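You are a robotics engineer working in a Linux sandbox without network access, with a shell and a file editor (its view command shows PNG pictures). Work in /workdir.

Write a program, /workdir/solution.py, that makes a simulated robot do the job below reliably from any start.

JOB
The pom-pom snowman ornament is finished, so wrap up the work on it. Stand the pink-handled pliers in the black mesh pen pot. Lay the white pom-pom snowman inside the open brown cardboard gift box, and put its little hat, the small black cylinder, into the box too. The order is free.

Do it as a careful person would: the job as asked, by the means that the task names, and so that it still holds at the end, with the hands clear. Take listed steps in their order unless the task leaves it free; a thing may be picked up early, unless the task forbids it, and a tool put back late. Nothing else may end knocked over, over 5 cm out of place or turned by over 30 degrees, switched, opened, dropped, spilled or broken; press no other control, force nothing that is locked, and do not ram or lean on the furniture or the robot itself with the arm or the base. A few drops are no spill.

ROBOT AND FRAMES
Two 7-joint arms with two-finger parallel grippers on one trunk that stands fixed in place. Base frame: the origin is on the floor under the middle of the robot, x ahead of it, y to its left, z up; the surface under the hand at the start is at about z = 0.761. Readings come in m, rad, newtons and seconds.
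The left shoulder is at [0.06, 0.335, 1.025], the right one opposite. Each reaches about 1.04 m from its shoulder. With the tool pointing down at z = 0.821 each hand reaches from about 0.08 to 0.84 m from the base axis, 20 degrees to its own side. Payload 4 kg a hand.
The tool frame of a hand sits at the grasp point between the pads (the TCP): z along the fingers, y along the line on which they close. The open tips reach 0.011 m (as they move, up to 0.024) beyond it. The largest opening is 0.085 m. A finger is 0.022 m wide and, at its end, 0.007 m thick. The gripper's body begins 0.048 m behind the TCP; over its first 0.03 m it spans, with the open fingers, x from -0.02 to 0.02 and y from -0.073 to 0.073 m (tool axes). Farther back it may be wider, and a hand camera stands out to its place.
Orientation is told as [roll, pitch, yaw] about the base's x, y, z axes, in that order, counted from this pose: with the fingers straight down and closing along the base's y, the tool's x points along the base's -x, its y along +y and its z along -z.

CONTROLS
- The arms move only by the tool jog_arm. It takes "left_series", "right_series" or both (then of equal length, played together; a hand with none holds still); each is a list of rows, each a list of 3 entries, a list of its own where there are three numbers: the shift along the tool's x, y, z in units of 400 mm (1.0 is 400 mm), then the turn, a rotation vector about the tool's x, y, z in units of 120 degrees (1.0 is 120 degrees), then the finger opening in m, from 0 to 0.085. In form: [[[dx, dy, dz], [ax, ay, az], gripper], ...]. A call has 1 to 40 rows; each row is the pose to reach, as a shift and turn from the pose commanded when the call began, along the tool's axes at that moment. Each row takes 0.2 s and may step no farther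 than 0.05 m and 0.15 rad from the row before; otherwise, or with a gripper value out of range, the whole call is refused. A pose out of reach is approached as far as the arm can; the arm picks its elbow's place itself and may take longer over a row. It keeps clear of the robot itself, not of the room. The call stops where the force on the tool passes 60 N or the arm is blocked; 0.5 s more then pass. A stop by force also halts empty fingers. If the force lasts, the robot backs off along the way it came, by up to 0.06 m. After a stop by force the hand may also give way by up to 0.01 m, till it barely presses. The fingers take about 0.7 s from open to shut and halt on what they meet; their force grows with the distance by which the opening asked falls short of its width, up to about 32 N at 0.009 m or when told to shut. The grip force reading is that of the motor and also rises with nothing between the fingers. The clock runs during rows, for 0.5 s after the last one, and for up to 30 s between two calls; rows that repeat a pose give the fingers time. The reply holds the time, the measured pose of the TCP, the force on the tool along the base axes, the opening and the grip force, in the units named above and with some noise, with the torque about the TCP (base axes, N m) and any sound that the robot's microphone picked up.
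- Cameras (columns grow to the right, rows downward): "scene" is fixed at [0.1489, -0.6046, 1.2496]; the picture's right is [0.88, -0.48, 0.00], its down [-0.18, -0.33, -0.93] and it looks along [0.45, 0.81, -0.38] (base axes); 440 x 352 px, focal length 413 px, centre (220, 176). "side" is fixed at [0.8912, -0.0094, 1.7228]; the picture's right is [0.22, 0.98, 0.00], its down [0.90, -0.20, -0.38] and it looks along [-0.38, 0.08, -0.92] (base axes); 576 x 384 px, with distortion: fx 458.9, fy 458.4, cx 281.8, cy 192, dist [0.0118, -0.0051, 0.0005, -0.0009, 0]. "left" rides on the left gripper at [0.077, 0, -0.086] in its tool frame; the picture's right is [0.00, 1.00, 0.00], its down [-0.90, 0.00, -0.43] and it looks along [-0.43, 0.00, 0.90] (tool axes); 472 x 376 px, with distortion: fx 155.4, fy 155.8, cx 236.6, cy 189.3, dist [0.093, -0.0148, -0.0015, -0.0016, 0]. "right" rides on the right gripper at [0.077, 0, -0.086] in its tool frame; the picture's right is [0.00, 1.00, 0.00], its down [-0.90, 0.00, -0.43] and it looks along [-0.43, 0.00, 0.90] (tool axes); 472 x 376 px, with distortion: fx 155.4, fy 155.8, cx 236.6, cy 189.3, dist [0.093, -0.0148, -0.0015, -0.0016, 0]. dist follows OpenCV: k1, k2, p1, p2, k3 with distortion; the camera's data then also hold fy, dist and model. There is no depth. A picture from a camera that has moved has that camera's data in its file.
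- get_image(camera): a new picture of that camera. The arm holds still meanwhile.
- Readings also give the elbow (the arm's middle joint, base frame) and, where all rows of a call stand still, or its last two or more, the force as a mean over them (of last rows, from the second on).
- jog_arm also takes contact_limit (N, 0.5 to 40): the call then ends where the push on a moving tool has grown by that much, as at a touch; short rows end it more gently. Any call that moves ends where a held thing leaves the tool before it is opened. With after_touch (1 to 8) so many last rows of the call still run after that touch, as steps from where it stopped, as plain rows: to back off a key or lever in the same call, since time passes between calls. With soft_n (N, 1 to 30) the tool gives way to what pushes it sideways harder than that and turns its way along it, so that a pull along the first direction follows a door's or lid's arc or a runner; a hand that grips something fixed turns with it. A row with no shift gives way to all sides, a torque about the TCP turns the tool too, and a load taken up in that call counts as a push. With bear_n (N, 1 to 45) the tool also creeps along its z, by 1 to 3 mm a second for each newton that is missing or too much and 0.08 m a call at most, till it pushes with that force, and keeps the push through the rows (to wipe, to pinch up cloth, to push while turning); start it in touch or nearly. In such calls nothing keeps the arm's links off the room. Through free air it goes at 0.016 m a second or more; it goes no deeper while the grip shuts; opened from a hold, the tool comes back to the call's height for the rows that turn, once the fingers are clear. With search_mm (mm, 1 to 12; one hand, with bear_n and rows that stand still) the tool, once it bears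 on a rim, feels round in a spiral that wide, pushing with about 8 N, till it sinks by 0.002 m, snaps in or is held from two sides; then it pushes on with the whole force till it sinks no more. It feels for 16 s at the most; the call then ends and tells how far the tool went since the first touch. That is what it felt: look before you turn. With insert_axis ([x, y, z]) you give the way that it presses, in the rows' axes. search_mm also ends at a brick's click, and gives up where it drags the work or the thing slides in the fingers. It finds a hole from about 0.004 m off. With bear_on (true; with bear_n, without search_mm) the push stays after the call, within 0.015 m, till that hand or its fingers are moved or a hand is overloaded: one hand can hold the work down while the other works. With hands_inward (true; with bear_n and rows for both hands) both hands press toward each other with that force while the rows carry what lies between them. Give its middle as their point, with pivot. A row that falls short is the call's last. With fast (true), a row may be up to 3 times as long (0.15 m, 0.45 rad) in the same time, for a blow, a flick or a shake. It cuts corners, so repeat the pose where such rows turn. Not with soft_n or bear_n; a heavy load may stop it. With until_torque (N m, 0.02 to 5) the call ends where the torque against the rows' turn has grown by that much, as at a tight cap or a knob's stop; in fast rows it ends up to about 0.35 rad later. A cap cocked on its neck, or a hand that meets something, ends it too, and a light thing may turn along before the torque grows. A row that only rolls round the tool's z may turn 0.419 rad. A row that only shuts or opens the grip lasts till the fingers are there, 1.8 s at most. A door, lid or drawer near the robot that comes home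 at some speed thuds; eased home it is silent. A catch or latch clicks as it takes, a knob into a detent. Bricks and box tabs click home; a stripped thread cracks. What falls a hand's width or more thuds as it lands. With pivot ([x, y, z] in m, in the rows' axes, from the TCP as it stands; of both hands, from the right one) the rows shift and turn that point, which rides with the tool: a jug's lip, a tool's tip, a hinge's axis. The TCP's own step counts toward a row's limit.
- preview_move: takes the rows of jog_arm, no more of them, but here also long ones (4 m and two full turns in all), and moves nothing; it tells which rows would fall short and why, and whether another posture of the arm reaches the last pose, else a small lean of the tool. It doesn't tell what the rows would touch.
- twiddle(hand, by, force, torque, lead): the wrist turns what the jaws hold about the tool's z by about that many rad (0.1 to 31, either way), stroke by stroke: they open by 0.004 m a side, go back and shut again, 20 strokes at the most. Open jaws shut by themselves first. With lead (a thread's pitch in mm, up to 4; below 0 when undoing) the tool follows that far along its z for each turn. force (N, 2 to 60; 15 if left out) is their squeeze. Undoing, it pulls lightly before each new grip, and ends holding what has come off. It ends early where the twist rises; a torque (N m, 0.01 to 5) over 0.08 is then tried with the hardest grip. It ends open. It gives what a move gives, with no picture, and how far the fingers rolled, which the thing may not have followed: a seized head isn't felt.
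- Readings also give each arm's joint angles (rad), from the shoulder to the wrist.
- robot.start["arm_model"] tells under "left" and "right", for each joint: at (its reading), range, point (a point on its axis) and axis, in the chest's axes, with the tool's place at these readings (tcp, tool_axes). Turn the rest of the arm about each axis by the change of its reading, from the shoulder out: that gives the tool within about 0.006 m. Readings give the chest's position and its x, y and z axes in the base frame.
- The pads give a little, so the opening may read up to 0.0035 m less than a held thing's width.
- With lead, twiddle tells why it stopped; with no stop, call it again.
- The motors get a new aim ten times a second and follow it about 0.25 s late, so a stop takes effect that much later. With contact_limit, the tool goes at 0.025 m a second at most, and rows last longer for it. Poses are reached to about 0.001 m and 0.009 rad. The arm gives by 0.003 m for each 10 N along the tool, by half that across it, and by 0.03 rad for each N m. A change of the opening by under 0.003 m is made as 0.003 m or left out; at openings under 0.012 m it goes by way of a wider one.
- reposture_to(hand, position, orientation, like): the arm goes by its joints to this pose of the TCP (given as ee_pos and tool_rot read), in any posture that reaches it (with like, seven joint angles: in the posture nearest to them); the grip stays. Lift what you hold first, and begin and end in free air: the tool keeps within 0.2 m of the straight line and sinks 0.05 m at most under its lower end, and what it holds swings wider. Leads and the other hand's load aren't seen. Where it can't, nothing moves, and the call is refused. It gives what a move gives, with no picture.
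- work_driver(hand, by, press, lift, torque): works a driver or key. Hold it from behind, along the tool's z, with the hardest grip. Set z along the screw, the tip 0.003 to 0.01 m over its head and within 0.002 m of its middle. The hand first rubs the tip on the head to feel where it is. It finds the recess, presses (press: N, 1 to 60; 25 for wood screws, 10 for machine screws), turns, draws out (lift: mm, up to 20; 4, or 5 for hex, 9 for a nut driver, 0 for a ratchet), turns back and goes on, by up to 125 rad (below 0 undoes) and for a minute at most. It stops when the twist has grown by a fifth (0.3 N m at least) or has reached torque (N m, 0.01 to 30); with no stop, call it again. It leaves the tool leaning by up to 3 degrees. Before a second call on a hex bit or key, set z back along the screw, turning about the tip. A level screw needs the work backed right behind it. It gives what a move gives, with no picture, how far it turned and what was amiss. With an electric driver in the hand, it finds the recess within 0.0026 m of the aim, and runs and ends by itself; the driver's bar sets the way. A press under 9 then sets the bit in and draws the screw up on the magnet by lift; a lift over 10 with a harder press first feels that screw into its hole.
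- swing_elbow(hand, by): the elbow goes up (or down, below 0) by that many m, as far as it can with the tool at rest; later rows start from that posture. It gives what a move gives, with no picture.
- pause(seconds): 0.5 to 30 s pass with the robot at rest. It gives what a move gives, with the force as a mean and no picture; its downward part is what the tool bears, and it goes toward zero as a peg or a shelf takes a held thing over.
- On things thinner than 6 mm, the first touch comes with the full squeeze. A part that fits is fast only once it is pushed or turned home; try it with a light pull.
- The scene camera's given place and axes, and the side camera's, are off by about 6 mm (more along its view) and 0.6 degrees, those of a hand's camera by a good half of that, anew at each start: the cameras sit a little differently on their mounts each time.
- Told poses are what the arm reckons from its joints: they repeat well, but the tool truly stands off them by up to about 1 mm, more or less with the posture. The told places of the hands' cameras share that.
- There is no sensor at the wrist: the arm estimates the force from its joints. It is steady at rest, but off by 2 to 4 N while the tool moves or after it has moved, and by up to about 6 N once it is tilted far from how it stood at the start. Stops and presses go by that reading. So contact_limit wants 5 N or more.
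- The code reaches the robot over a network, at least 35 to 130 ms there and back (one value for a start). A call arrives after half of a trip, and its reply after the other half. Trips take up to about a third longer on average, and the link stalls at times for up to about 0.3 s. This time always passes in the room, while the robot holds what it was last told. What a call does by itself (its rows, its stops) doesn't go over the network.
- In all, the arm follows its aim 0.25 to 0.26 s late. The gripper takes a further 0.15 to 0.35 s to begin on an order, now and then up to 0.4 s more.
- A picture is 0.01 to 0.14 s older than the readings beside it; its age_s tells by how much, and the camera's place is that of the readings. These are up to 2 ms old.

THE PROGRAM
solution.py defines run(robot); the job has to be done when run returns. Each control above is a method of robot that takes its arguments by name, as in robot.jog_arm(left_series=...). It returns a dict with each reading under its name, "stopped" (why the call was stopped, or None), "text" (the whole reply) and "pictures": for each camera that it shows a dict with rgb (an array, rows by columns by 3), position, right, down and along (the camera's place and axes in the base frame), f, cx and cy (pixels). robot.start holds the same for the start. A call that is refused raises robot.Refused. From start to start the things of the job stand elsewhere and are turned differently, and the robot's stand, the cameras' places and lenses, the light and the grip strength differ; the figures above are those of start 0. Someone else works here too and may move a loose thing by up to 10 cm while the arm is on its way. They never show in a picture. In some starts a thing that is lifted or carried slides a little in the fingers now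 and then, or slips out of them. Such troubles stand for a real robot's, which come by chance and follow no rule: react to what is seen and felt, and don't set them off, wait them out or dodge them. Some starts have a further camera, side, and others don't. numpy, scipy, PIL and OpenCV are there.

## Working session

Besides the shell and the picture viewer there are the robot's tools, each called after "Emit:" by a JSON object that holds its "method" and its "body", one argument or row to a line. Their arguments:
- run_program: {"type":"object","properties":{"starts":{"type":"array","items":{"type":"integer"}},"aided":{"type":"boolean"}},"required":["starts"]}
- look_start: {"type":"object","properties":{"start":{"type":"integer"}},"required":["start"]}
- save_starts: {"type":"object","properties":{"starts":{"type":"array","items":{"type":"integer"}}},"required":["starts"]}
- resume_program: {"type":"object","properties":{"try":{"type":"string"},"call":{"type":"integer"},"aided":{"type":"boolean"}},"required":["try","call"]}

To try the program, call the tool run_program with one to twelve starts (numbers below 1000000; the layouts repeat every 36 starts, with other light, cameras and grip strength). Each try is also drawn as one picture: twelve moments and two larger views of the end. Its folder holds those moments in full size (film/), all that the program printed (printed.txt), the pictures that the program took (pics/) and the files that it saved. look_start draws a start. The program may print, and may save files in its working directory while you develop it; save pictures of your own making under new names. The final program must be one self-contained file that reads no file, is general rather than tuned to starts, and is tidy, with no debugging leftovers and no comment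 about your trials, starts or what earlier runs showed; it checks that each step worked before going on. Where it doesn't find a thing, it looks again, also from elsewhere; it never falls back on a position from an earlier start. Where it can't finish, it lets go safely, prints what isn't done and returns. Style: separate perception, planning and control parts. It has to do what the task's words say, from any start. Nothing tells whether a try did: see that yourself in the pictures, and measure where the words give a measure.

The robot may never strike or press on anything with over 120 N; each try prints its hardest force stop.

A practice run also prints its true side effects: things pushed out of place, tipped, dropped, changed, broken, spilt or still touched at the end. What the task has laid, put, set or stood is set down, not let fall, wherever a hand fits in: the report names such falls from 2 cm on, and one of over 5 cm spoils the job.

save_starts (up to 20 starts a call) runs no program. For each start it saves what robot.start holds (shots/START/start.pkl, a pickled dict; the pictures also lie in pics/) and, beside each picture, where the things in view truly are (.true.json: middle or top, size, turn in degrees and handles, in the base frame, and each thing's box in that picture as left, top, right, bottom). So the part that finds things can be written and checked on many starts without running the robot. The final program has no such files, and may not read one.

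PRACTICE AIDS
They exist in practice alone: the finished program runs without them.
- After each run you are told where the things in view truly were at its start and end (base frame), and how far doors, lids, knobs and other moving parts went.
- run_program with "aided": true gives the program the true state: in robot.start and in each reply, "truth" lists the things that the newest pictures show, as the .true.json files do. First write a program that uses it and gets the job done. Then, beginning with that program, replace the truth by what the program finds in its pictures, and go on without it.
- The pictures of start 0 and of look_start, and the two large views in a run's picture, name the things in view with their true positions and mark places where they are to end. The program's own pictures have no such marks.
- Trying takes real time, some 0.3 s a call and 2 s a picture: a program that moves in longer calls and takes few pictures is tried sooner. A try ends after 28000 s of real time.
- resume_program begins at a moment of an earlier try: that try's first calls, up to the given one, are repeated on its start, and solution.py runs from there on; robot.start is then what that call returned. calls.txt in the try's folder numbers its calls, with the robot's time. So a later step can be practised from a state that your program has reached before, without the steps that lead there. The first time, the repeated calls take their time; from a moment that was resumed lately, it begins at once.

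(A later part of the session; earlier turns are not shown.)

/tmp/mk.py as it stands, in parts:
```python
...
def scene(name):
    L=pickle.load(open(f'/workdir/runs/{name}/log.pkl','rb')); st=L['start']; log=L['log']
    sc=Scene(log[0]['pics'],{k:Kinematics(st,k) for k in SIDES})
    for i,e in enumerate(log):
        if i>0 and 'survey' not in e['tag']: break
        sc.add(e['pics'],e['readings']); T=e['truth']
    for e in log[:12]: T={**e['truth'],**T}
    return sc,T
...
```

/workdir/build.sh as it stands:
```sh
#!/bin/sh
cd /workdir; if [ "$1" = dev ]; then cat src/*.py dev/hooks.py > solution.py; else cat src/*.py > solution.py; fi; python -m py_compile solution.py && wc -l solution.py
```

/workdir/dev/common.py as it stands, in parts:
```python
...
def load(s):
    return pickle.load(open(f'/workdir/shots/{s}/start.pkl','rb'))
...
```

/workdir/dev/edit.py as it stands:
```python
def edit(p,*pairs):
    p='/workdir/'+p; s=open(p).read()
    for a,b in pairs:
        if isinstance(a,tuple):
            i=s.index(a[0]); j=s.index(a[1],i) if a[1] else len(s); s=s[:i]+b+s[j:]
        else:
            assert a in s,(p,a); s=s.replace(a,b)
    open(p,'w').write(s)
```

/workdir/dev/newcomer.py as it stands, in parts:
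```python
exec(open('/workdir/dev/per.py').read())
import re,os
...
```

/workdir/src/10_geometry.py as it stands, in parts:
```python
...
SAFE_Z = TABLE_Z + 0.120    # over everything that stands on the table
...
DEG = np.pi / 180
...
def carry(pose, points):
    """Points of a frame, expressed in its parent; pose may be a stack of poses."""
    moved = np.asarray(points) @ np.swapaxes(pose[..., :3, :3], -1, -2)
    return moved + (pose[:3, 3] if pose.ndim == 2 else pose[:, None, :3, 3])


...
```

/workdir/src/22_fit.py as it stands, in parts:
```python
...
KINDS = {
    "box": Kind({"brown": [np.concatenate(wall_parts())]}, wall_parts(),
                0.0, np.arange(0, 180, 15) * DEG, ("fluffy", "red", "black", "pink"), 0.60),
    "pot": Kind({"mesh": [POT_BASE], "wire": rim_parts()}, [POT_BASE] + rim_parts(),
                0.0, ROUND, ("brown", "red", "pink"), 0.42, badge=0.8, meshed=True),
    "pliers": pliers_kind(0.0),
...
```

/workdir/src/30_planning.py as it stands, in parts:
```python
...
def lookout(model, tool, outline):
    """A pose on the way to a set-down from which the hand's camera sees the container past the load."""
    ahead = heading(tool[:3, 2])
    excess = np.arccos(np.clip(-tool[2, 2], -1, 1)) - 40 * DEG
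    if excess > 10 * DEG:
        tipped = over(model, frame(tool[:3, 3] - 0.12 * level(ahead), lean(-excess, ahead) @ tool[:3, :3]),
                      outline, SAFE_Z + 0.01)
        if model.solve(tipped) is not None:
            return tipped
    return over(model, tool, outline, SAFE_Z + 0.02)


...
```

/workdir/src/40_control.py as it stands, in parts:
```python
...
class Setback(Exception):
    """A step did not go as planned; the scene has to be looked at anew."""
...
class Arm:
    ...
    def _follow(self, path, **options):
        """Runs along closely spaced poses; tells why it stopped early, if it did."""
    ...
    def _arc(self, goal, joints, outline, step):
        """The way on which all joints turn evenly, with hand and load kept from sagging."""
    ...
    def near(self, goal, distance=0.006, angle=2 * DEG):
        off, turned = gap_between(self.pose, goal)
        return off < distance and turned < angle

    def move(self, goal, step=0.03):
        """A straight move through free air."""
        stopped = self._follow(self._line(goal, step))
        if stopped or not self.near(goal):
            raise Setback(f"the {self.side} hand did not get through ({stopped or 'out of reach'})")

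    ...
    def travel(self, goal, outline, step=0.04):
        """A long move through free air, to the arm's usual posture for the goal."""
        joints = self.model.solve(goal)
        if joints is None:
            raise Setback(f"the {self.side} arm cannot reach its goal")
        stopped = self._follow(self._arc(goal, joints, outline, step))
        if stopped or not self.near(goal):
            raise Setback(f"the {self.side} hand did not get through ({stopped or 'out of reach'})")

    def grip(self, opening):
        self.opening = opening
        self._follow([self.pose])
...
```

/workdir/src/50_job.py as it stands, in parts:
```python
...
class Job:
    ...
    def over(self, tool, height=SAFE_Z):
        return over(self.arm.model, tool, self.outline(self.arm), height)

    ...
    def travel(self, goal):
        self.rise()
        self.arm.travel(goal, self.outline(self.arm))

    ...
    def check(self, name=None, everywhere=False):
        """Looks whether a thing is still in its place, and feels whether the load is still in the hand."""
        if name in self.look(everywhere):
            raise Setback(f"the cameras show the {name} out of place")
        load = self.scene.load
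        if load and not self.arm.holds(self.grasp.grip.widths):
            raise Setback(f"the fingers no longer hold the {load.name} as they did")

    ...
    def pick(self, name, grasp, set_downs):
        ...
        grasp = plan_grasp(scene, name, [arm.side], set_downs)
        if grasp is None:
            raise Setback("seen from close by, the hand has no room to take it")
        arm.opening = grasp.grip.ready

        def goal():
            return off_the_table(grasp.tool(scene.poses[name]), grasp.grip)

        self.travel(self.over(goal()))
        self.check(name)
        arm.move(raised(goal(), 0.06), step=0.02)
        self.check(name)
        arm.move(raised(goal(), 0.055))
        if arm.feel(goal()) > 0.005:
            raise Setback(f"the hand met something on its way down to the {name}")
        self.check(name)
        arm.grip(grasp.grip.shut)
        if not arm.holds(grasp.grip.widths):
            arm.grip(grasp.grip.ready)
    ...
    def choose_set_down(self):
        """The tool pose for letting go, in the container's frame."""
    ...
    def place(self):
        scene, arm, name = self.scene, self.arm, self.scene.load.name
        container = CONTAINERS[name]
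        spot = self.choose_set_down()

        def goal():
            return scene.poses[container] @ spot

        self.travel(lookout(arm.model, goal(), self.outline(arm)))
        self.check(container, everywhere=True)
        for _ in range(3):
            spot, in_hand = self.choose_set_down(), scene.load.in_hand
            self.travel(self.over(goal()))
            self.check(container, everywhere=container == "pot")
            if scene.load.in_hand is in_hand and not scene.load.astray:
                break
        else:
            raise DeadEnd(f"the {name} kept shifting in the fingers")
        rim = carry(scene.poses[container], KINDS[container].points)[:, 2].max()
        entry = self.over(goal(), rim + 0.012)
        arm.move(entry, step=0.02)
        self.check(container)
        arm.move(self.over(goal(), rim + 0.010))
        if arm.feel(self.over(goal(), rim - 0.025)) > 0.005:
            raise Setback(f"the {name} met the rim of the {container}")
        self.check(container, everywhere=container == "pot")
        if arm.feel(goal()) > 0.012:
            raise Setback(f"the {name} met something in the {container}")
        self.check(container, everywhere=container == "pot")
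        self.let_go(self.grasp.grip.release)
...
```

```bash
cd /workdir && cat > /tmp/e.py <<'E'
import sys; sys.path.insert(0,'/workdir/dev')
from edit import edit
edit('src/40_control.py',
('''        stopped = self._follow(self._arc(goal, joints, outline, step))
        if stopped or not self.near(goal):
            raise Setback(f"the {self.side} hand did not get through ({stopped or 'out of reach'})")
''','''        stopped = self._follow(self._arc(goal, joints, outline, step))
        if stopped or not self.near(goal, 0.02, 6 * DEG):
            raise Setback(f"the {self.side} hand did not get through ({stopped or 'out of reach'})")
        if not self.near(goal):
            self.move(goal)
'''))
edit('src/50_job.py',
('''            self.travel(self.over(goal()))
            self.check(container, everywhere=container == "pot")
            if scene.load.in_hand''','''            self.travel(self.over(goal(), max(SAFE_Z, rim + 0.045)))
            self.check(container, everywhere=container == "pot")
            if scene.load.in_hand'''),
('''        rim = carry(scene.poses[container], KINDS[container].points)[:, 2].max()
        entry = self.over(goal(), rim + 0.012)
        arm.move(entry, step=0.02)
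''','''        arm.move(self.over(goal(), rim + 0.012), step=0.02)
'''),
('''        spot = self.choose_set_down()

''','''        spot = self.choose_set_down()
        rim = carry(scene.poses[container], KINDS[container].points)[:, 2].max()

'''),
)
edit('src/30_planning.py',
('''                      outline, SAFE_Z + 0.01)
''','''                      outline, SAFE_Z + 0.02)
'''))
E
python /tmp/e.py && ./build.sh dev
```

```text
1994 solution.py
```

Emit:
{"method": "run_program", "body": {
  "starts": [193,198,202,203,204,205,206,207,208,209,210,211],
  "aided": true
}}

```text
start 193: the program ran to its end; ended at 270 s after 164 calls; force stops 0; side effects: none; picture: runs/030_start193/film.png
truly, at the start (base frame, m): cutting pliers middle [0.399, 0.563, 0.766], turned 127.0 degrees; pen pot middle [0.668, 0.77, 0.81], turned -87.0 degrees; pom-pom snowman middle [0.535, 0.372, 0.784]; gift box top [0.607, 0.467, 0.765], turned -4.0 degrees; toy hat crown middle [0.464, 0.458, 0.772], turned 93.0 degrees; gift box middle [0.607, 0.467, 0.796], turned -4.0 degrees; pliers handle middle [0.415, 0.578, 0.766], turned to -0.0 degrees (shut 0.0, open 38.0); glue gun middle [0.556, 0.292, 0.81], turned 48.0 degrees; pipe cleaner middle [0.526, 0.6, 0.763]; checked ribbon middle [0.407, 0.697, 0.766], its own corners [[0.398, 0.723, 0.763], [0.375, 0.645, 0.761], [0.376, 0.645, 0.77], [0.398, 0.723, 0.772]], 36% lying open; ribbon spool middle [0.414, 0.7, 0.767], turned -24.0 degrees; pipe cleaner middle [0.479, 0.705, 0.763]
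truly, at the end (base frame, m): cutting pliers middle [0.679, 0.773, 0.844], turned -54.0 degrees; pen pot middle [0.668, 0.77, 0.81], turned -87.0 degrees; pom-pom snowman middle [0.606, 0.466, 0.789]; gift box top [0.607, 0.467, 0.765], turned -4.0 degrees; toy hat crown middle [0.531, 0.454, 0.772], turned 71.0 degrees; gift box middle [0.607, 0.467, 0.796], turned -4.0 degrees; glue gun middle [0.556, 0.292, 0.81], turned 48.0 degrees; pipe cleaner middle [0.526, 0.6, 0.763]; wire stand middle [0.58, 0.318, 0.767], turned to -0.0 degrees (shut 0.0, open 100.0); glue gun trigger middle [0.547, 0.281, 0.791], turned to -0.0 degrees (shut 0.0, open 16.0); drip tile middle [0.617, 0.342, 0.763], turned -42.0 degrees; heat switch middle [0.52, 0.252, 0.803], slid to -0.0 (shut 0.0, open 0.005); yarn end middle [0.714, 0.548, 0.776]; yarn ball middle [0.771, 0.521, 0.806], turned -70.0 degrees; pipe cleaner middle [0.479, 0.705, 0.763]; ribbon spool middle [0.414, 0.7, 0.767], turned -24.0 degrees
truly, parts that move: pliers handle turns from 0 (shut) to 38 (open) degrees: -0 at the start, -0 to -0 on the way, 0 at the end; grey second winding arch turns from 0 (shut) to 120 (open) degrees: 0 at the start, 0 to 0 on the way, 0 at the end; grey first winding arch turns from 0 (shut) to 120 (open) degrees: -0 at the start, -0 to -0 on the way, -0 at the end; wire stand turns from 0 (shut) to 100 (open) degrees: -0 at the start, -0 to -0 on the way, -0 at the end; glue gun trigger turns from 0 (shut) to 16 (open) degrees: -0 at the start, -0 to -0 on the way, -0 at the end; heat switch slides from 0 (shut) to 5 (open) mm: -0 at the start, -0 to -0 on the way, -0 at the end; brown second winding arch turns from 0 (shut) to 120 (open) degrees: -0 at the start, -0 to -0 on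 the way, -0 at the end; brown first winding arch turns from 0 (shut) to 120 (open) degrees: 0 at the start, 0 to 0 on the way, 0 at the end
Setback with the hat: the left hand did not get through (stopped in row 4 (left hand): the held thing left the tool; the commanded pose is now the measured one).
Setback with the hat: no way was found to take it to the box.
Setback with the hat: no way was found to take it to the box.
Setback with the hat: no way was found to take it to the box.
Setback with the hat: seen from close by, the hand has no room to take it.
Setback with the hat: no way was found to take it to the box.
Setback with the hat: no way was found to take it to the box.
Setback with the hat: no way was found to take it to the box.
Not done: the hat into the box.
Done: the snowman into the box.
Done: the pliers into the pot.
t 257 looks 50 cpu 119 mem 330

start 198: the program ran to its end; ended at 234 s after 160 calls; force stops 0; side effects: pen pot was pushed out of place; picture: runs/030_start198/film.png
truly, at the start (base frame, m): cutting pliers middle [0.775, 0.247, 0.766], turned -140.0 degrees; pen pot middle [0.998, -0.049, 0.81], turned 96.0 degrees; pom-pom snowman middle [0.642, -0.186, 0.784]; gift box top [0.732, -0.147, 0.766], turned 154.0 degrees; toy hat crown middle [0.53, -0.079, 0.772], turned -112.0 degrees; gift box middle [0.732, -0.147, 0.797], turned 154.0 degrees; glue gun middle [0.6, -0.258, 0.81], turned 3.0 degrees; glue gun trigger middle [0.585, -0.259, 0.791], turned to -0.0 degrees (shut 0.0, open 16.0); drip tile middle [0.678, -0.265, 0.763], turned -87.0 degrees
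truly, at the end (base frame, m): cutting pliers middle [0.947, -0.035, 0.843], turned 164.0 degrees; pen pot middle [0.933, -0.019, 0.81], turned 98.0 degrees; pom-pom snowman middle [0.746, -0.154, 0.798]; gift box top [0.733, -0.146, 0.766], turned 154.0 degrees; toy hat crown middle [0.757, -0.128, 0.777], turned 124.0 degrees; gift box middle [0.733, -0.147, 0.797], turned 154.0 degrees; pliers handle middle [0.954, -0.015, 0.841], turned to -0.0 degrees (shut 0.0, open 38.0); pipe cleaner middle [0.797, -0.018, 0.763]; pipe cleaner middle [0.837, 0.089, 0.763]; ribbon spool middle [0.788, 0.131, 0.767], turned -69.0 degrees; checked ribbon middle [0.78, 0.134, 0.766], its own corners [[0.793, 0.159, 0.763], [0.721, 0.12, 0.761], [0.722, 0.12, 0.77], [0.793, 0.159, 0.772]], 36% lying open; grey second winding arch middle [0.884, 0.158, 0.769], turned to 0.0 degrees (shut 0.0, open 120.0); pom-pom maker middle [0.897, 0.163, 0.771], turned -60.0 degrees; grey first winding arch middle [0.909, 0.168, 0.769], turned to -0.0 degrees (shut 0.0, open 120.0); pom-pom maker middle [0.946, 0.18, 0.771], turned -115.0 degrees; brown second winding arch middle [0.933, 0.189, 0.769], turned to -0.0 degrees (shut 0.0, open 120.0)
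truly, parts that move: glue gun trigger turns from 0 (shut) to 16 (open) degrees: -0 at the start, -0 to -0 on the way, -0 at the end; pliers handle turns from 0 (shut) to 38 (open) degrees: 0 at the start, 0 to 0 on the way, -0 at the end; grey second winding arch turns from 0 (shut) to 120 (open) degrees: 0 at the start, 0 to 0 on the way, 0 at the end; heat switch slides from 0 (shut) to 5 (open) mm: -0 at the start, -0 to -0 on the way, -0 at the end; wire stand turns from 0 (shut) to 100 (open) degrees: -0 at the start, -0 to -0 on the way, -0 at the end; grey first winding arch turns from 0 (shut) to 120 (open) degrees: -0 at the start, -0 to -0 on the way, -0 at the end; brown second winding arch turns from 0 (shut) to 120 (open) degrees: -0 at the start, -0 to -0 on the way, -0 at the end; clothes peg leg turns from 0 (shut) to 13 (open) degrees: -0 at the start, -0 to -0 on the way, -0 at the end
Setback with the pliers: the left hand did not get through (stopped in row 2 (left hand): the arm was blocked; the commanded pose is now the measured one).
Setback with the pliers: the left hand did not get through (stopped in row 2 (left hand): the arm was blocked; the commanded pose is now the measured one).
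Setback with the pliers: the left hand did not get through (stopped in row 3 (left hand): the arm was blocked; the commanded pose is now the measured one).
Setback with the pliers: the left hand did not get through (stopped in row 3 (left hand): the arm was blocked; the commanded pose is now the measured one).
Setback with the pliers: the left hand did not get through (stopped in row 3 (left hand): the arm was blocked; the commanded pose is now the measured one).
Setback with the pliers: the left hand did not get through (stopped in row 4 (left hand): the arm was blocked; the commanded pose is now the measured one).
Setback with the pliers: the left hand did not get through (stopped in row 4 (left hand): the arm was blocked; the commanded pose is now the measured one).
Setback with the pliers: the left hand did not get through (stopped in row 4 (left hand): the arm was blocked; the commanded pose is now the measured one).
Setback while clearing the hand: the left hand did not get through (stopped in row 4 (left hand): the arm was blocked; the commanded pose is now the measured one).
Done: the hat into the box.
Done: the snowman into the box.
Done: the pliers into the pot.
t 234 looks 48 cpu 72 mem 236

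start 202: the program ran to its end; ended at 216 s after 145 calls; force stops 0; side effects: none; picture: runs/030_start202/film.png
truly, at the start (base frame, m): cutting pliers middle [0.817, 0.104, 0.768], turned -8.0 degrees; pen pot middle [0.94, 0.024, 0.81], turned 92.0 degrees; pom-pom snowman middle [0.571, -0.115, 0.784]; gift box top [0.702, -0.292, 0.765], turned -167.0 degrees; toy hat crown middle [0.417, -0.081, 0.772], turned -112.0 degrees; gift box middle [0.702, -0.292, 0.796], turned -167.0 degrees; glue gun middle [0.529, -0.187, 0.81], turned 3.0 degrees; drip tile middle [0.607, -0.195, 0.763], turned -87.0 degrees
truly, at the end (base frame, m): cutting pliers middle [0.93, 0.017, 0.834], turned -13.0 degrees; pen pot middle [0.94, 0.023, 0.81], turned 92.0 degrees; pom-pom snowman middle [0.713, -0.287, 0.792]; gift box top [0.702, -0.292, 0.765], turned -167.0 degrees; toy hat crown middle [0.693, -0.32, 0.776], turned -16.0 degrees; gift box middle [0.702, -0.292, 0.796], turned -167.0 degrees; pliers handle middle [0.936, 0.037, 0.833], turned to 0.0 degrees (shut 0.0, open 38.0); pipe cleaner middle [0.726, 0.053, 0.763]; pipe cleaner middle [0.766, 0.16, 0.763]; yarn end middle [0.821, -0.117, 0.776]; grey second winding arch middle [0.814, 0.229, 0.769], turned to 0.0 degrees (shut 0.0, open 120.0); pom-pom maker middle [0.826, 0.234, 0.771], turned -60.0 degrees; grey first winding arch middle [0.839, 0.239, 0.769], turned to -0.0 degrees (shut 0.0, open 120.0); brown first winding arch middle [0.889, 0.242, 0.769], turned to 0.0 degrees (shut 0.0, open 120.0); pom-pom maker middle [0.876, 0.251, 0.771], turned -115.0 degrees; ribbon spool middle [0.717, 0.202, 0.767], turned -69.0 degrees
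truly, parts that move: heat switch slides from 0 (shut) to 5 (open) mm: -0 at the start, -0 to -0 on the way, -0 at the end; wire stand turns from 0 (shut) to 100 (open) degrees: -0 at the start, -0 to -0 on the way, -0 at the end; glue gun trigger turns from 0 (shut) to 16 (open) degrees: -0 at the start, -0 to -0 on the way, -0 at the end; pliers handle turns from 0 (shut) to 38 (open) degrees: 0.2 at the start, -0 to 1.4 on the way, 0 at the end; grey second winding arch turns from 0 (shut) to 120 (open) degrees: 0 at the start, 0 to 0 on the way, 0 at the end; grey first winding arch turns from 0 (shut) to 120 (open) degrees: -0 at the start, -0 to -0 on the way, -0 at the end; brown second winding arch turns from 0 (shut) to 120 (open) degrees: -0 at the start, -0 to -0 on the way, -0 at the end; brown first winding arch turns from 0 (shut) to 120 (open) degrees: 0 at the start, 0 to 0 on the way, 0 at the end
Setback with the hat: the cameras show the hat out of place.
Setback with the pliers: no way was found to put the pliers into the pot.
Done: the hat into the box.
Done: the snowman into the box.
Done: the pliers into the pot.
t 216 looks 48 cpu 73 mem 241

start 203: the program ran to its end; ended at 194 s after 115 calls; force stops 0; side effects: none; picture: runs/030_start203/film.png
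truly, at the start (base frame, m): cutting pliers middle [0.279, 0.403, 0.766], turned 94.0 degrees; pen pot middle [0.609, 0.599, 0.81], turned 82.0 degrees; pom-pom snowman middle [0.485, 0.222, 0.784]; gift box top [0.518, 0.333, 0.765], turned 175.0 degrees; toy hat crown middle [0.405, 0.307, 0.772], turned 45.0 degrees; gift box middle [0.518, 0.333, 0.796], turned 175.0 degrees; glue gun middle [0.506, 0.142, 0.81], turned 48.0 degrees; glue gun trigger middle [0.497, 0.131, 0.791], turned to -0.0 degrees (shut 0.0, open 16.0); drip tile middle [0.567, 0.192, 0.763], turned -42.0 degrees; ribbon spool middle [0.364, 0.55, 0.767], turned -24.0 degrees; checked ribbon middle [0.357, 0.547, 0.766], its own corners [[0.348, 0.573, 0.763], [0.325, 0.495, 0.761], [0.326, 0.495, 0.77], [0.348, 0.573, 0.772]], 36% lying open; pliers handle middle [0.301, 0.406, 0.766], turned to -0.0 degrees (shut 0.0, open 38.0); pipe cleaner middle [0.429, 0.555, 0.763]; pipe cleaner middle [0.476, 0.45, 0.763]; grey second winding arch middle [0.413, 0.637, 0.769], turned to 0.0 degrees (shut 0.0, open 120.0); pom-pom maker middle [0.419, 0.65, 0.771], turned -15.0 degrees
truly, at the end (base frame, m): cutting pliers middle [0.629, 0.6, 0.842], turned -146.0 degrees; pen pot middle [0.609, 0.599, 0.81], turned 82.0 degrees; pom-pom snowman middle [0.507, 0.328, 0.791]; toy hat crown middle [0.532, 0.356, 0.776], turned -53.0 degrees; gift box middle [0.52, 0.33, 0.796], turned 175.0 degrees; pliers handle middle [0.617, 0.618, 0.84], turned to 0.0 degrees (shut 0.0, open 38.0); pipe cleaner middle [0.429, 0.555, 0.763]; brown first winding arch middle [0.458, 0.7, 0.769], turned to 0.0 degrees (shut 0.0, open 120.0); pom-pom maker middle [0.419, 0.65, 0.771], turned -15.0 degrees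; grey second winding arch middle [0.413, 0.637, 0.769], turned to 0.0 degrees (shut 0.0, open 120.0); grey first winding arch middle [0.424, 0.662, 0.769], turned to -0.0 degrees (shut 0.0, open 120.0); pipe cleaner middle [0.476, 0.45, 0.763]; pom-pom maker middle [0.442, 0.697, 0.771], turned -70.0 degrees; brown second winding arch middle [0.426, 0.693, 0.769], turned to -0.0 degrees (shut 0.0, open 120.0); yarn end middle [0.664, 0.398, 0.776]; ribbon spool middle [0.364, 0.55, 0.767], turned -24.0 degrees
truly, parts that move: glue gun trigger turns from 0 (shut) to 16 (open) degrees: -0 at the start, -0 to -0 on the way, -0 at the end; pliers handle turns from 0 (shut) to 38 (open) degrees: -0 at the start, -0 to -0 on the way, 0 at the end; grey second winding arch turns from 0 (shut) to 120 (open) degrees: 0 at the start, 0 to 0 on the way, 0 at the end; grey first winding arch turns from 0 (shut) to 120 (open) degrees: -0 at the start, -0 to -0 on the way, -0 at the end; brown first winding arch turns from 0 (shut) to 120 (open) degrees: 0 at the start, 0 to 0 on the way, 0 at the end; wire stand turns from 0 (shut) to 100 (open) degrees: -0 at the start, -0 to -0 on the way, -0 at the end; heat switch slides from 0 (shut) to 5 (open) mm: -0 at the start, -0 to -0 on the way, -0 at the end; brown second winding arch turns from 0 (shut) to 120 (open) degrees: -0 at the start, -0 to -0 on the way, -0 at the end
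Done: the hat into the box.
Done: the snowman into the box.
Done: the pliers into the pot.
t 194 looks 38 cpu 66 mem 222

start 204: the program ran to its end; ended at 208 s after 118 calls; force stops 0; side effects: none; picture: runs/030_start204/film.png
truly, at the start (base frame, m): cutting pliers middle [0.464, -0.049, 0.766], turned -52.0 degrees; pen pot middle [0.749, 0.217, 0.81], turned 129.0 degrees; pom-pom snowman middle [0.585, -0.178, 0.784]; gift box top [0.64, -0.06, 0.765], turned 0.0 degrees; toy hat crown middle [0.363, 0.105, 0.772], turned -22.0 degrees; gift box middle [0.64, -0.06, 0.796], turned 0.0 degrees; ribbon spool middle [0.464, 0.15, 0.767], turned -24.0 degrees; checked ribbon middle [0.457, 0.147, 0.766], its own corners [[0.448, 0.173, 0.763], [0.425, 0.095, 0.761], [0.426, 0.095, 0.77], [0.448, 0.173, 0.772]], 36% lying open; grey second winding arch middle [0.513, 0.237, 0.769], turned to 0.0 degrees (shut 0.0, open 120.0); pom-pom maker middle [0.519, 0.25, 0.771], turned -15.0 degrees; pliers handle middle [0.447, -0.063, 0.766], turned to -0.0 degrees (shut 0.0, open 38.0); pipe cleaner middle [0.529, 0.155, 0.763]; grey first winding arch middle [0.524, 0.262, 0.769], turned to -0.0 degrees (shut 0.0, open 120.0); glue gun middle [0.606, -0.258, 0.81], turned 48.0 degrees; brown second winding arch middle [0.526, 0.293, 0.769], turned to -0.0 degrees (shut 0.0, open 120.0); glue gun trigger middle [0.597, -0.269, 0.791], turned to -0.0 degrees (shut 0.0, open 16.0)
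truly, at the end (base frame, m): cutting pliers middle [0.769, 0.223, 0.843], turned -127.0 degrees; pen pot middle [0.749, 0.217, 0.81], turned 129.0 degrees; pom-pom snowman middle [0.625, -0.058, 0.791]; gift box top [0.64, -0.06, 0.765], turned 0.0 degrees; toy hat crown middle [0.654, -0.081, 0.776], turned -139.0 degrees; gift box middle [0.64, -0.06, 0.796], turned 0.0 degrees; pliers handle middle [0.753, 0.238, 0.841], turned to -0.0 degrees (shut 0.0, open 38.0); pipe cleaner middle [0.576, 0.05, 0.763]; pipe cleaner middle [0.529, 0.155, 0.763]; yarn end middle [0.763, -0.002, 0.776]; grey second winding arch middle [0.513, 0.237, 0.769], turned to 0.0 degrees (shut 0.0, open 120.0); pom-pom maker middle [0.519, 0.25, 0.771], turned -15.0 degrees; grey first winding arch middle [0.524, 0.262, 0.769], turned to -0.0 degrees (shut 0.0, open 120.0); brown first winding arch middle [0.558, 0.3, 0.769], turned to 0.0 degrees (shut 0.0, open 120.0); pom-pom maker middle [0.542, 0.297, 0.771], turned -70.0 degrees; brown second winding arch middle [0.526, 0.293, 0.769], turned to -0.0 degrees (shut 0.0, open 120.0)
truly, parts that move: grey second winding arch turns from 0 (shut) to 120 (open) degrees: 0 at the start, 0 to 0 on the way, 0 at the end; pliers handle turns from 0 (shut) to 38 (open) degrees: -0 at the start, -0 to -0 on the way, -0 at the end; grey first winding arch turns from 0 (shut) to 120 (open) degrees: -0 at the start, -0 to -0 on the way, -0 at the end; brown second winding arch turns from 0 (shut) to 120 (open) degrees: -0 at the start, -0 to -0 on the way, -0 at the end; glue gun trigger turns from 0 (shut) to 16 (open) degrees: -0 at the start, -0 to -0 on the way, -0 at the end; brown first winding arch turns from 0 (shut) to 120 (open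) degrees: 0 at the start, 0 to 0 on the way, 0 at the end; wire stand turns from 0 (shut) to 100 (open) degrees: -0 at the start, -0 to -0 on the way, -0 at the end; heat switch slides from 0 (shut) to 5 (open) mm: -0 at the start, -0 to -0 on the way, -0 at the end
Done: the hat into the box.
Done: the snowman into the box.
Done: the pliers into the pot.
t 207 looks 38 cpu 68 mem 230

start 205: the program ran to its end; ended at 187 s after 115 calls; force stops 0; side effects: none; picture: runs/030_start205/film.png
truly, at the start (base frame, m): cutting pliers middle [0.558, -0.048, 0.766], turned 50.0 degrees; pen pot middle [0.994, 0.01, 0.81], turned -95.0 degrees; pom-pom snowman middle [0.642, -0.186, 0.784]; gift box top [0.691, -0.072, 0.768], turned 143.0 degrees; toy hat crown middle [0.624, 0.072, 0.772], turned 106.0 degrees; gift box middle [0.69, -0.071, 0.799], turned 143.0 degrees; glue gun middle [0.6, -0.258, 0.81], turned 3.0 degrees; pliers handle middle [0.576, -0.061, 0.766], turned to -0.0 degrees (shut 0.0, open 38.0); wire stand middle [0.635, -0.256, 0.767], turned to -0.0 degrees (shut 0.0, open 100.0); drip tile middle [0.678, -0.265, 0.763], turned -87.0 degrees
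truly, at the end (base frame, m): cutting pliers middle [0.99, 0.009, 0.844], turned -127.0 degrees; pen pot middle [0.994, 0.01, 0.81], turned -95.0 degrees; pom-pom snowman middle [0.676, -0.064, 0.794]; gift box top [0.689, -0.071, 0.768], turned 142.0 degrees; toy hat crown middle [0.717, -0.058, 0.78], turned 68.0 degrees; gift box middle [0.688, -0.07, 0.799], turned 142.0 degrees; pliers handle middle [1.003, 0.027, 0.84], turned to 1.1 degrees (shut 0.0, open 38.0); pipe cleaner middle [0.837, 0.089, 0.763]; grey second winding arch middle [0.884, 0.159, 0.769], turned to 0.0 degrees (shut 0.0, open 120.0); pom-pom maker middle [0.897, 0.164, 0.771], turned -60.0 degrees; grey first winding arch middle [0.909, 0.168, 0.769], turned to -0.0 degrees (shut 0.0, open 120.0); pipe cleaner middle [0.797, -0.018, 0.763]; ribbon spool middle [0.788, 0.132, 0.767], turned -69.0 degrees; brown first winding arch middle [0.96, 0.171, 0.769], turned to 0.0 degrees (shut 0.0, open 120.0); pom-pom maker middle [0.946, 0.181, 0.771], turned -115.0 degrees; checked ribbon middle [0.78, 0.135, 0.766], its own corners [[0.793, 0.159, 0.763], [0.721, 0.12, 0.761], [0.722, 0.12, 0.77], [0.793, 0.159, 0.772]], 36% lying open
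truly, parts that move: pliers handle turns from 0 (shut) to 38 (open) degrees: -0 at the start, -0 to 1.9 on the way, 1.1 at the end; wire stand turns from 0 (shut) to 100 (open) degrees: -0 at the start, -0 to -0 on the way, -0 at the end; grey second winding arch turns from 0 (shut) to 120 (open) degrees: 0 at the start, 0 to 0 on the way, 0 at the end; glue gun trigger turns from 0 (shut) to 16 (open) degrees: -0 at the start, -0 to -0 on the way, -0 at the end; grey first winding arch turns from 0 (shut) to 120 (open) degrees: -0 at the start, -0 to -0 on the way, -0 at the end; heat switch slides from 0 (shut) to 5 (open) mm: -0 at the start, -0 to -0 on the way, -0 at the end; brown first winding arch turns from 0 (shut) to 120 (open) degrees: 0 at the start, 0 to 0 on the way, 0 at the end; brown second winding arch turns from 0 (shut) to 120 (open) degrees: -0 at the start, -0 to -0 on the way, -0 at the end
Done: the hat into the box.
Done: the snowman into the box.
Done: the pliers into the pot.
t 187 looks 38 cpu 67 mem 229

start 206: the program ran to its end; ended at 201 s after 123 calls; force stops 0; side effects: none; picture: runs/030_start206/film.png
truly, at the start (base frame, m): cutting pliers middle [0.53, -0.031, 0.766], turned -62.0 degrees; pen pot middle [0.856, 0.147, 0.81], turned -169.0 degrees; pom-pom snowman middle [0.685, -0.178, 0.784]; gift box top [0.74, -0.06, 0.765], turned 0.0 degrees; toy hat crown middle [0.642, -0.078, 0.775], turned -152.0 degrees; gift box middle [0.74, -0.06, 0.796], turned 0.0 degrees; pliers handle middle [0.512, -0.043, 0.766], turned to -0.0 degrees (shut 0.0, open 38.0); glue gun middle [0.706, -0.258, 0.81], turned 48.0 degrees; glue gun trigger middle [0.696, -0.269, 0.791], turned to -0.0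 degrees (shut 0.0, open 16.0); checked ribbon middle [0.557, 0.147, 0.766], its own corners [[0.548, 0.173, 0.763], [0.525, 0.095, 0.761], [0.526, 0.095, 0.77], [0.548, 0.173, 0.772]], 36% lying open; ribbon spool middle [0.564, 0.15, 0.767], turned -24.0 degrees
truly, at the end (base frame, m): cutting pliers middle [0.871, 0.134, 0.842], turned 161.0 degrees; pen pot middle [0.856, 0.147, 0.81], turned -169.0 degrees; pom-pom snowman middle [0.743, -0.057, 0.79]; gift box top [0.74, -0.06, 0.765], turned 0.0 degrees; toy hat crown middle [0.766, -0.037, 0.776], turned -68.0 degrees; gift box middle [0.74, -0.06, 0.796], turned 0.0 degrees; pliers handle middle [0.876, 0.155, 0.841], turned to 0.0 degrees (shut 0.0, open 38.0); pipe cleaner middle [0.629, 0.155, 0.763]; pipe cleaner middle [0.676, 0.05, 0.763]; pom-pom maker middle [0.619, 0.25, 0.771], turned -15.0 degrees; grey second winding arch middle [0.613, 0.237, 0.769], turned to 0.0 degrees (shut 0.0, open 120.0); grey first winding arch middle [0.624, 0.262, 0.769], turned to -0.0 degrees (shut 0.0, open 120.0); brown first winding arch middle [0.658, 0.3, 0.769], turned to 0.0 degrees (shut 0.0, open 120.0); pom-pom maker middle [0.642, 0.297, 0.771], turned -70.0 degrees; brown second winding arch middle [0.626, 0.293, 0.769], turned to -0.0 degrees (shut 0.0, open 120.0); ribbon spool middle [0.564, 0.15, 0.767], turned -24.0 degrees
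truly, parts that move: pliers handle turns from 0 (shut) to 38 (open) degrees: -0 at the start, -0 to -0 on the way, 0 at the end; glue gun trigger turns from 0 (shut) to 16 (open) degrees: -0 at the start, -0 to -0 on the way, -0 at the end; grey second winding arch turns from 0 (shut) to 120 (open) degrees: 0 at the start, 0 to 0 on the way, 0 at the end; grey first winding arch turns from 0 (shut) to 120 (open) degrees: -0 at the start, -0 to -0 on the way, -0 at the end; brown second winding arch turns from 0 (shut) to 120 (open) degrees: -0 at the start, -0 to -0 on the way, -0 at the end; brown first winding arch turns from 0 (shut) to 120 (open) degrees: 0 at the start, 0 to 0 on the way, 0 at the end; wire stand turns from 0 (shut) to 100 (open) degrees: -0 at the start, -0 to -0 on the way, -0 at the end; heat switch slides from 0 (shut) to 5 (open) mm: -0 at the start, -0 to -0 on the way, -0 at the end
Done: the hat into the box.
Done: the snowman into the box.
Done: the pliers into the pot.
t 200 looks 40 cpu 67 mem 235

start 207: the program ran to its end; ended at 174 s after 110 calls; force stops 0; side effects: none; picture: runs/030_start207/film.png
truly, at the start (base frame, m): cutting pliers middle [0.455, 0.566, 0.766], turned 179.0 degrees; pen pot middle [0.748, 0.723, 0.81], turned 6.0 degrees; pom-pom snowman middle [0.585, 0.372, 0.784]; gift box top [0.64, 0.49, 0.765], turned 0.0 degrees; toy hat crown middle [0.472, 0.212, 0.772], turned -32.0 degrees; gift box middle [0.64, 0.49, 0.796], turned 0.0 degrees; glue gun middle [0.606, 0.292, 0.81], turned 48.0 degrees; drip tile middle [0.667, 0.342, 0.763], turned -42.0 degrees; pliers handle middle [0.454, 0.588, 0.766], turned to -0.0 degrees (shut 0.0, open 38.0)
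truly, at the end (base frame, m): cutting pliers middle [0.766, 0.716, 0.843], turned -171.0 degrees; pen pot middle [0.748, 0.723, 0.81], turned 6.0 degrees; pom-pom snowman middle [0.641, 0.481, 0.79]; gift box top [0.64, 0.49, 0.765], turned 0.0 degrees; toy hat crown middle [0.626, 0.512, 0.776], turned -120.0 degrees; gift box middle [0.64, 0.49, 0.796], turned 0.0 degrees; pliers handle middle [0.76, 0.74, 0.841], turned to 3.9 degrees (shut 0.0, open 38.0); pipe cleaner middle [0.529, 0.705, 0.763]; pipe cleaner middle [0.576, 0.6, 0.763]; grey second winding arch middle [0.514, 0.787, 0.769], turned to 0.0 degrees (shut 0.0, open 120.0); pom-pom maker middle [0.519, 0.8, 0.771], turned -15.0 degrees; grey first winding arch middle [0.524, 0.812, 0.769], turned to -0.0 degrees (shut 0.0, open 120.0); brown first winding arch middle [0.558, 0.85, 0.769], turned to 0.0 degrees (shut 0.0, open 120.0); pom-pom maker middle [0.542, 0.847, 0.771], turned -70.0 degrees; brown second winding arch middle [0.526, 0.843, 0.769], turned to -0.0 degrees (shut 0.0, open 120.0); ribbon spool middle [0.464, 0.7, 0.767], turned -24.0 degrees
truly, parts that move: pliers handle turns from 0 (shut) to 38 (open) degrees: -0 at the start, -0 to 3.9 on the way, 3.9 at the end; grey second winding arch turns from 0 (shut) to 120 (open) degrees: 0 at the start, 0 to 0 on the way, 0 at the end; grey first winding arch turns from 0 (shut) to 120 (open) degrees: -0 at the start, -0 to -0 on the way, -0 at the end; brown second winding arch turns from 0 (shut) to 120 (open) degrees: -0 at the start, -0 to -0 on the way, -0 at the end; wire stand turns from 0 (shut) to 100 (open) degrees: -0 at the start, -0 to -0 on the way, -0 at the end; heat switch slides from 0 (shut) to 5 (open) mm: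 -0 at the start, -0 to -0 on the way, -0 at the end; glue gun trigger turns from 0 (shut) to 16 (open) degrees: -0 at the start, -0 to -0 on the way, -0 at the end; brown first winding arch turns from 0 (shut) to 120 (open) degrees: 0 at the start, 0 to 0 on the way, 0 at the end
Done: the hat into the box.
Done: the snowman into the box.
Done: the pliers into the pot.
t 173 looks 37 cpu 64 mem 231

start 208: the program ran to its end; ended at 220 s after 147 calls; force stops 0; side effects: none; picture: runs/030_start208/film.png
truly, at the start (base frame, m): cutting pliers middle [0.572, 0.138, 0.766], turned 78.0 degrees; pen pot middle [0.887, 0.058, 0.81], turned -54.0 degrees; pom-pom snowman middle [0.571, -0.115, 0.784]; gift box top [0.715, -0.087, 0.765], turned 143.0 degrees; toy hat crown middle [0.359, -0.018, 0.772], turned -137.0 degrees; gift box middle [0.715, -0.087, 0.796], turned 143.0 degrees; glue gun middle [0.529, -0.187, 0.81], turned 3.0 degrees; glue gun trigger middle [0.514, -0.188, 0.791], turned to -0.0 degrees (shut 0.0, open 16.0); wire stand middle [0.565, -0.185, 0.767], turned to -0.0 degrees (shut 0.0, open 100.0); drip tile middle [0.607, -0.195, 0.763], turned -87.0 degrees; pliers handle middle [0.593, 0.135, 0.766], turned to -0.0 degrees (shut 0.0, open 38.0); checked ribbon middle [0.71, 0.205, 0.766], its own corners [[0.722, 0.23, 0.763], [0.651, 0.191, 0.761], [0.651, 0.191, 0.77], [0.722, 0.23, 0.772]], 36% lying open; ribbon spool middle [0.717, 0.202, 0.767], turned -69.0 degrees
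truly, at the end (base frame, m): cutting pliers middle [0.876, 0.056, 0.834], turned -33.0 degrees; pen pot middle [0.887, 0.058, 0.81], turned -54.0 degrees; pom-pom snowman middle [0.716, -0.092, 0.789]; toy hat crown middle [0.739, -0.075, 0.776], turned -83.0 degrees; gift box middle [0.715, -0.087, 0.796], turned 143.0 degrees; pliers handle middle [0.89, 0.073, 0.833], turned to 0.0 degrees (shut 0.0, open 38.0); pipe cleaner middle [0.766, 0.16, 0.763]; pipe cleaner middle [0.726, 0.053, 0.763]; ribbon spool middle [0.717, 0.202, 0.767], turned -69.0 degrees; grey second winding arch middle [0.814, 0.229, 0.769], turned to 0.0 degrees (shut 0.0, open 120.0); checked ribbon middle [0.71, 0.205, 0.766], its own corners [[0.722, 0.23, 0.763], [0.651, 0.191, 0.761], [0.651, 0.191, 0.77], [0.722, 0.23, 0.772]], 36% lying open; pom-pom maker middle [0.826, 0.234, 0.771], turned -60.0 degrees; grey first winding arch middle [0.839, 0.239, 0.769], turned to -0.0 degrees (shut 0.0, open 120.0); pom-pom maker middle [0.876, 0.251, 0.771], turned -115.0 degrees; brown first winding arch middle [0.889, 0.242, 0.769], turned to 0.0 degrees (shut 0.0, open 120.0); brown second winding arch middle [0.862, 0.26, 0.769], turned to -0.0 degrees (shut 0.0, open 120.0)
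truly, parts that move: glue gun trigger turns from 0 (shut) to 16 (open) degrees: -0 at the start, -0 to -0 on the way, -0 at the end; wire stand turns from 0 (shut) to 100 (open) degrees: -0 at the start, -0 to -0 on the way, -0 at the end; pliers handle turns from 0 (shut) to 38 (open) degrees: -0 at the start, -0 to 0.1 on the way, 0 at the end; grey second winding arch turns from 0 (shut) to 120 (open) degrees: 0 at the start, 0 to 0 on the way, 0 at the end; grey first winding arch turns from 0 (shut) to 120 (open) degrees: -0 at the start, -0 to -0 on the way, -0 at the end; brown second winding arch turns from 0 (shut) to 120 (open) degrees: -0 at the start, -0 to -0 on the way, -0 at the end; heat switch slides from 0 (shut) to 5 (open) mm: -0 at the start, -0 to -0 on the way, -0 at the end; brown first winding arch turns from 0 (shut) to 120 (open) degrees: 0 at the start, 0 to 0 on the way, 0 at the end
Setback with the pliers: the left hand did not get through (stopped in row 7 (left hand): the held thing left the tool; the commanded pose is now the measured one).
Setback with the pliers: the left hand did not get through (stopped in row 5 (left hand): the held thing left the tool; the commanded pose is now the measured one).
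Done: the hat into the box.
Done: the snowman into the box.
Done: the pliers into the pot.
t 220 looks 48 cpu 80 mem 244

start 209: the program ran to its end; ended at 187 s after 115 calls; force stops 0; side effects: none; picture: runs/030_start209/film.png
truly, at the start (base frame, m): cutting pliers middle [0.3, 0.348, 0.766], turned 91.0 degrees; pen pot middle [0.682, 0.562, 0.81], turned -100.0 degrees; pom-pom snowman middle [0.485, 0.222, 0.784]; gift box top [0.54, 0.34, 0.765], turned 0.0 degrees; toy hat crown middle [0.428, 0.307, 0.772], turned 54.0 degrees; gift box middle [0.54, 0.34, 0.796], turned 0.0 degrees; pipe cleaner middle [0.429, 0.555, 0.763]; pom-pom maker middle [0.419, 0.65, 0.771], turned -15.0 degrees; grey second winding arch middle [0.413, 0.637, 0.769], turned to 0.0 degrees (shut 0.0, open 120.0); grey first winding arch middle [0.424, 0.662, 0.769], turned to -0.0 degrees (shut 0.0, open 120.0); pom-pom maker middle [0.442, 0.697, 0.771], turned -70.0 degrees; brown first winding arch middle [0.458, 0.7, 0.769], turned to 0.0 degrees (shut 0.0, open 120.0); ribbon spool middle [0.364, 0.55, 0.767], turned -24.0 degrees; brown second winding arch middle [0.426, 0.693, 0.769], turned to -0.0 degrees (shut 0.0, open 120.0); pipe cleaner middle [0.476, 0.45, 0.763]; checked ribbon middle [0.357, 0.547, 0.766], its own corners [[0.348, 0.573, 0.763], [0.325, 0.495, 0.761], [0.326, 0.495, 0.77], [0.348, 0.573, 0.772]], 36% lying open
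truly, at the end (base frame, m): cutting pliers middle [0.701, 0.559, 0.842], turned -158.0 degrees; pen pot middle [0.682, 0.562, 0.81], turned -99.0 degrees; pom-pom snowman middle [0.535, 0.343, 0.789]; gift box top [0.54, 0.34, 0.765], turned 0.0 degrees; toy hat crown middle [0.523, 0.319, 0.776], turned 122.0 degrees; gift box middle [0.54, 0.34, 0.796], turned 0.0 degrees; pliers handle middle [0.693, 0.579, 0.84], turned to 0.0 degrees (shut 0.0, open 38.0); yarn end middle [0.664, 0.398, 0.776]; pipe cleaner middle [0.476, 0.45, 0.763]; pipe cleaner middle [0.429, 0.555, 0.763]; yarn ball middle [0.721, 0.371, 0.806], turned -70.0 degrees; grey second winding arch middle [0.413, 0.637, 0.769], turned to 0.0 degrees (shut 0.0, open 120.0); pom-pom maker middle [0.419, 0.65, 0.771], turned -15.0 degrees; grey first winding arch middle [0.424, 0.662, 0.769], turned to -0.0 degrees (shut 0.0, open 120.0); brown first winding arch middle [0.458, 0.7, 0.769], turned to 0.0 degrees (shut 0.0, open 120.0); pom-pom maker middle [0.442, 0.697, 0.771], turned -70.0 degrees
truly, parts that move: grey second winding arch turns from 0 (shut) to 120 (open) degrees: 0 at the start, 0 to 0 on the way, 0 at the end; grey first winding arch turns from 0 (shut) to 120 (open) degrees: -0 at the start, -0 to -0 on the way, -0 at the end; brown first winding arch turns from 0 (shut) to 120 (open) degrees: 0 at the start, 0 to 0 on the way, 0 at the end; brown second winding arch turns from 0 (shut) to 120 (open) degrees: -0 at the start, -0 to -0 on the way, -0 at the end; glue gun trigger turns from 0 (shut) to 16 (open) degrees: -0 at the start, -0 to -0 on the way, -0 at the end; pliers handle turns from 0 (shut) to 38 (open) degrees: -0 at the start, -0 to -0 on the way, 0 at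 the end; wire stand turns from 0 (shut) to 100 (open) degrees: -0 at the start, -0 to -0 on the way, -0 at the end; heat switch slides from 0 (shut) to 5 (open) mm: -0 at the start, -0 to -0 on the way, -0 at the end
Done: the hat into the box.
Done: the snowman into the box.
Done: the pliers into the pot.
t 187 looks 38 cpu 65 mem 227

start 210: the program ran to its end; ended at 182 s after 115 calls; force stops 0; side effects: none; picture: runs/030_start210/film.png
truly, at the start (base frame, m): cutting pliers middle [0.72, 0.172, 0.766], turned -108.0 degrees; pen pot middle [0.833, 0.177, 0.81], turned -12.0 degrees; pom-pom snowman middle [0.635, -0.128, 0.784]; gift box top [0.69, -0.01, 0.765], turned 0.0 degrees; toy hat crown middle [0.483, -0.094, 0.772], turned -4.0 degrees; gift box middle [0.69, -0.01, 0.796], turned 0.0 degrees; glue gun middle [0.656, -0.208, 0.81], turned 48.0 degrees; glue gun trigger middle [0.646, -0.219, 0.791], turned to -0.0 degrees (shut 0.0, open 16.0); wire stand middle [0.68, -0.182, 0.767], turned to -0.0 degrees (shut 0.0, open 100.0); drip tile middle [0.717, -0.158, 0.763], turned -42.0 degrees; checked ribbon middle [0.507, 0.197, 0.766], its own corners [[0.498, 0.223, 0.763], [0.475, 0.145, 0.761], [0.476, 0.145, 0.77], [0.498, 0.223, 0.772]], 36% lying open; ribbon spool middle [0.514, 0.2, 0.767], turned -24.0 degrees; pipe cleaner middle [0.626, 0.1, 0.763]
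truly, at the end (base frame, m): cutting pliers middle [0.85, 0.166, 0.842], turned 177.0 degrees; pen pot middle [0.833, 0.177, 0.81], turned -12.0 degrees; pom-pom snowman middle [0.692, -0.014, 0.789]; toy hat crown middle [0.704, 0.011, 0.776], turned -97.0 degrees; gift box middle [0.69, -0.01, 0.796], turned 0.0 degrees; pliers handle middle [0.851, 0.187, 0.841], turned to -0.0 degrees (shut 0.0, open 38.0); pipe cleaner middle [0.626, 0.1, 0.763]; pipe cleaner middle [0.579, 0.205, 0.763]; yarn end middle [0.813, 0.048, 0.776]; grey second winding arch middle [0.563, 0.287, 0.769], turned to 0.0 degrees (shut 0.0, open 120.0); pom-pom maker middle [0.569, 0.3, 0.771], turned -15.0 degrees; grey first winding arch middle [0.574, 0.312, 0.769], turned to -0.0 degrees (shut 0.0, open 120.0); brown first winding arch middle [0.608, 0.35, 0.769], turned to 0.0 degrees (shut 0.0, open 120.0); yarn ball middle [0.871, 0.021, 0.806], turned -70.0 degrees; pom-pom maker middle [0.592, 0.347, 0.771], turned -70.0 degrees; brown second winding arch middle [0.576, 0.343, 0.769], turned to -0.0 degrees (shut 0.0, open 120.0)
truly, parts that move: glue gun trigger turns from 0 (shut) to 16 (open) degrees: -0 at the start, -0 to -0 on the way, -0 at the end; wire stand turns from 0 (shut) to 100 (open) degrees: -0 at the start, -0 to -0 on the way, -0 at the end; grey second winding arch turns from 0 (shut) to 120 (open) degrees: 0 at the start, 0 to 0 on the way, 0 at the end; grey first winding arch turns from 0 (shut) to 120 (open) degrees: -0 at the start, -0 to -0 on the way, -0 at the end; brown second winding arch turns from 0 (shut) to 120 (open) degrees: -0 at the start, -0 to -0 on the way, -0 at the end; brown first winding arch turns from 0 (shut) to 120 (open)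 degrees: 0 at the start, 0 to 0 on the way, 0 at the end; pliers handle turns from 0 (shut) to 38 (open) degrees: -0 at the start, -0 to -0 on the way, -0 at the end; heat switch slides from 0 (shut) to 5 (open) mm: -0 at the start, -0 to -0 on the way, -0 at the end
Done: the hat into the box.
Done: the snowman into the box.
Done: the pliers into the pot.
t 182 looks 38 cpu 64 mem 229

start 211: the program ran to its end; ended at 195 s after 116 calls; force stops 0; side effects: none; picture: runs/030_start211/film.png
truly, at the start (base frame, m): cutting pliers middle [0.477, -0.008, 0.766], turned 39.0 degrees; pen pot middle [0.921, -0.06, 0.81], turned -136.0 degrees; pom-pom snowman middle [0.571, -0.186, 0.784]; gift box top [0.676, -0.14, 0.765], turned -24.0 degrees; toy hat crown middle [0.586, -0.029, 0.772], turned -142.0 degrees; gift box middle [0.676, -0.14, 0.796], turned -24.0 degrees; pliers handle middle [0.492, -0.024, 0.766], turned to -0.0 degrees (shut 0.0, open 38.0); glue gun middle [0.529, -0.258, 0.81], turned 3.0 degrees; glue gun trigger middle [0.514, -0.259, 0.791], turned to -0.0 degrees (shut 0.0, open 16.0); checked ribbon middle [0.71, 0.134, 0.766], its own corners [[0.722, 0.159, 0.763], [0.651, 0.12, 0.761], [0.651, 0.12, 0.77], [0.722, 0.159, 0.772]], 36% lying open; ribbon spool middle [0.717, 0.131, 0.767], turned -69.0 degrees
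truly, at the end (base frame, m): cutting pliers middle [0.932, -0.078, 0.842], turned 152.0 degrees; pen pot middle [0.921, -0.06, 0.81], turned -136.0 degrees; pom-pom snowman middle [0.686, -0.148, 0.794]; gift box top [0.677, -0.141, 0.765], turned -24.0 degrees; toy hat crown middle [0.701, -0.122, 0.776], turned 20.0 degrees; gift box middle [0.677, -0.141, 0.796], turned -24.0 degrees; pliers handle middle [0.943, -0.06, 0.841], turned to 0.0 degrees (shut 0.0, open 38.0); pipe cleaner middle [0.726, -0.018, 0.763]; pipe cleaner middle [0.766, 0.089, 0.763]; grey second winding arch middle [0.814, 0.158, 0.769], turned to 0.0 degrees (shut 0.0, open 120.0); yarn end middle [0.821, -0.188, 0.776]; pom-pom maker middle [0.826, 0.163, 0.771], turned -60.0 degrees; grey first winding arch middle [0.839, 0.168, 0.769], turned to -0.0 degrees (shut 0.0, open 120.0); ribbon spool middle [0.717, 0.131, 0.767], turned -69.0 degrees; brown first winding arch middle [0.889, 0.171, 0.769], turned to 0.0 degrees (shut 0.0, open 120.0); checked ribbon middle [0.71, 0.134, 0.766], its own corners [[0.722, 0.159, 0.763], [0.651, 0.12, 0.761], [0.651, 0.12, 0.77], [0.722, 0.159, 0.772]], 36% lying open
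truly, parts that move: pliers handle turns from 0 (shut) to 38 (open) degrees: -0 at the start, -0 to -0 on the way, 0 at the end; glue gun trigger turns from 0 (shut) to 16 (open) degrees: -0 at the start, -0 to -0 on the way, -0 at the end; grey second winding arch turns from 0 (shut) to 120 (open) degrees: 0 at the start, 0 to 0 on the way, 0 at the end; grey first winding arch turns from 0 (shut) to 120 (open) degrees: -0 at the start, -0 to -0 on the way, -0 at the end; brown second winding arch turns from 0 (shut) to 120 (open) degrees: -0 at the start, -0 to -0 on the way, -0 at the end; heat switch slides from 0 (shut) to 5 (open) mm: -0 at the start, -0 to -0 on the way, -0 at the end; wire stand turns from 0 (shut) to 100 (open) degrees: -0 at the start, -0 to -0 on the way, -0 at the end; brown first winding arch turns from 0 (shut) to 120 (open) degrees: 0 at the start, 0 to 0 on the way, 0 at the end
Done: the hat into the box.
Done: the snowman into the box.
Done: the pliers into the pot.
t 194 looks 38 cpu 70 mem 221
```

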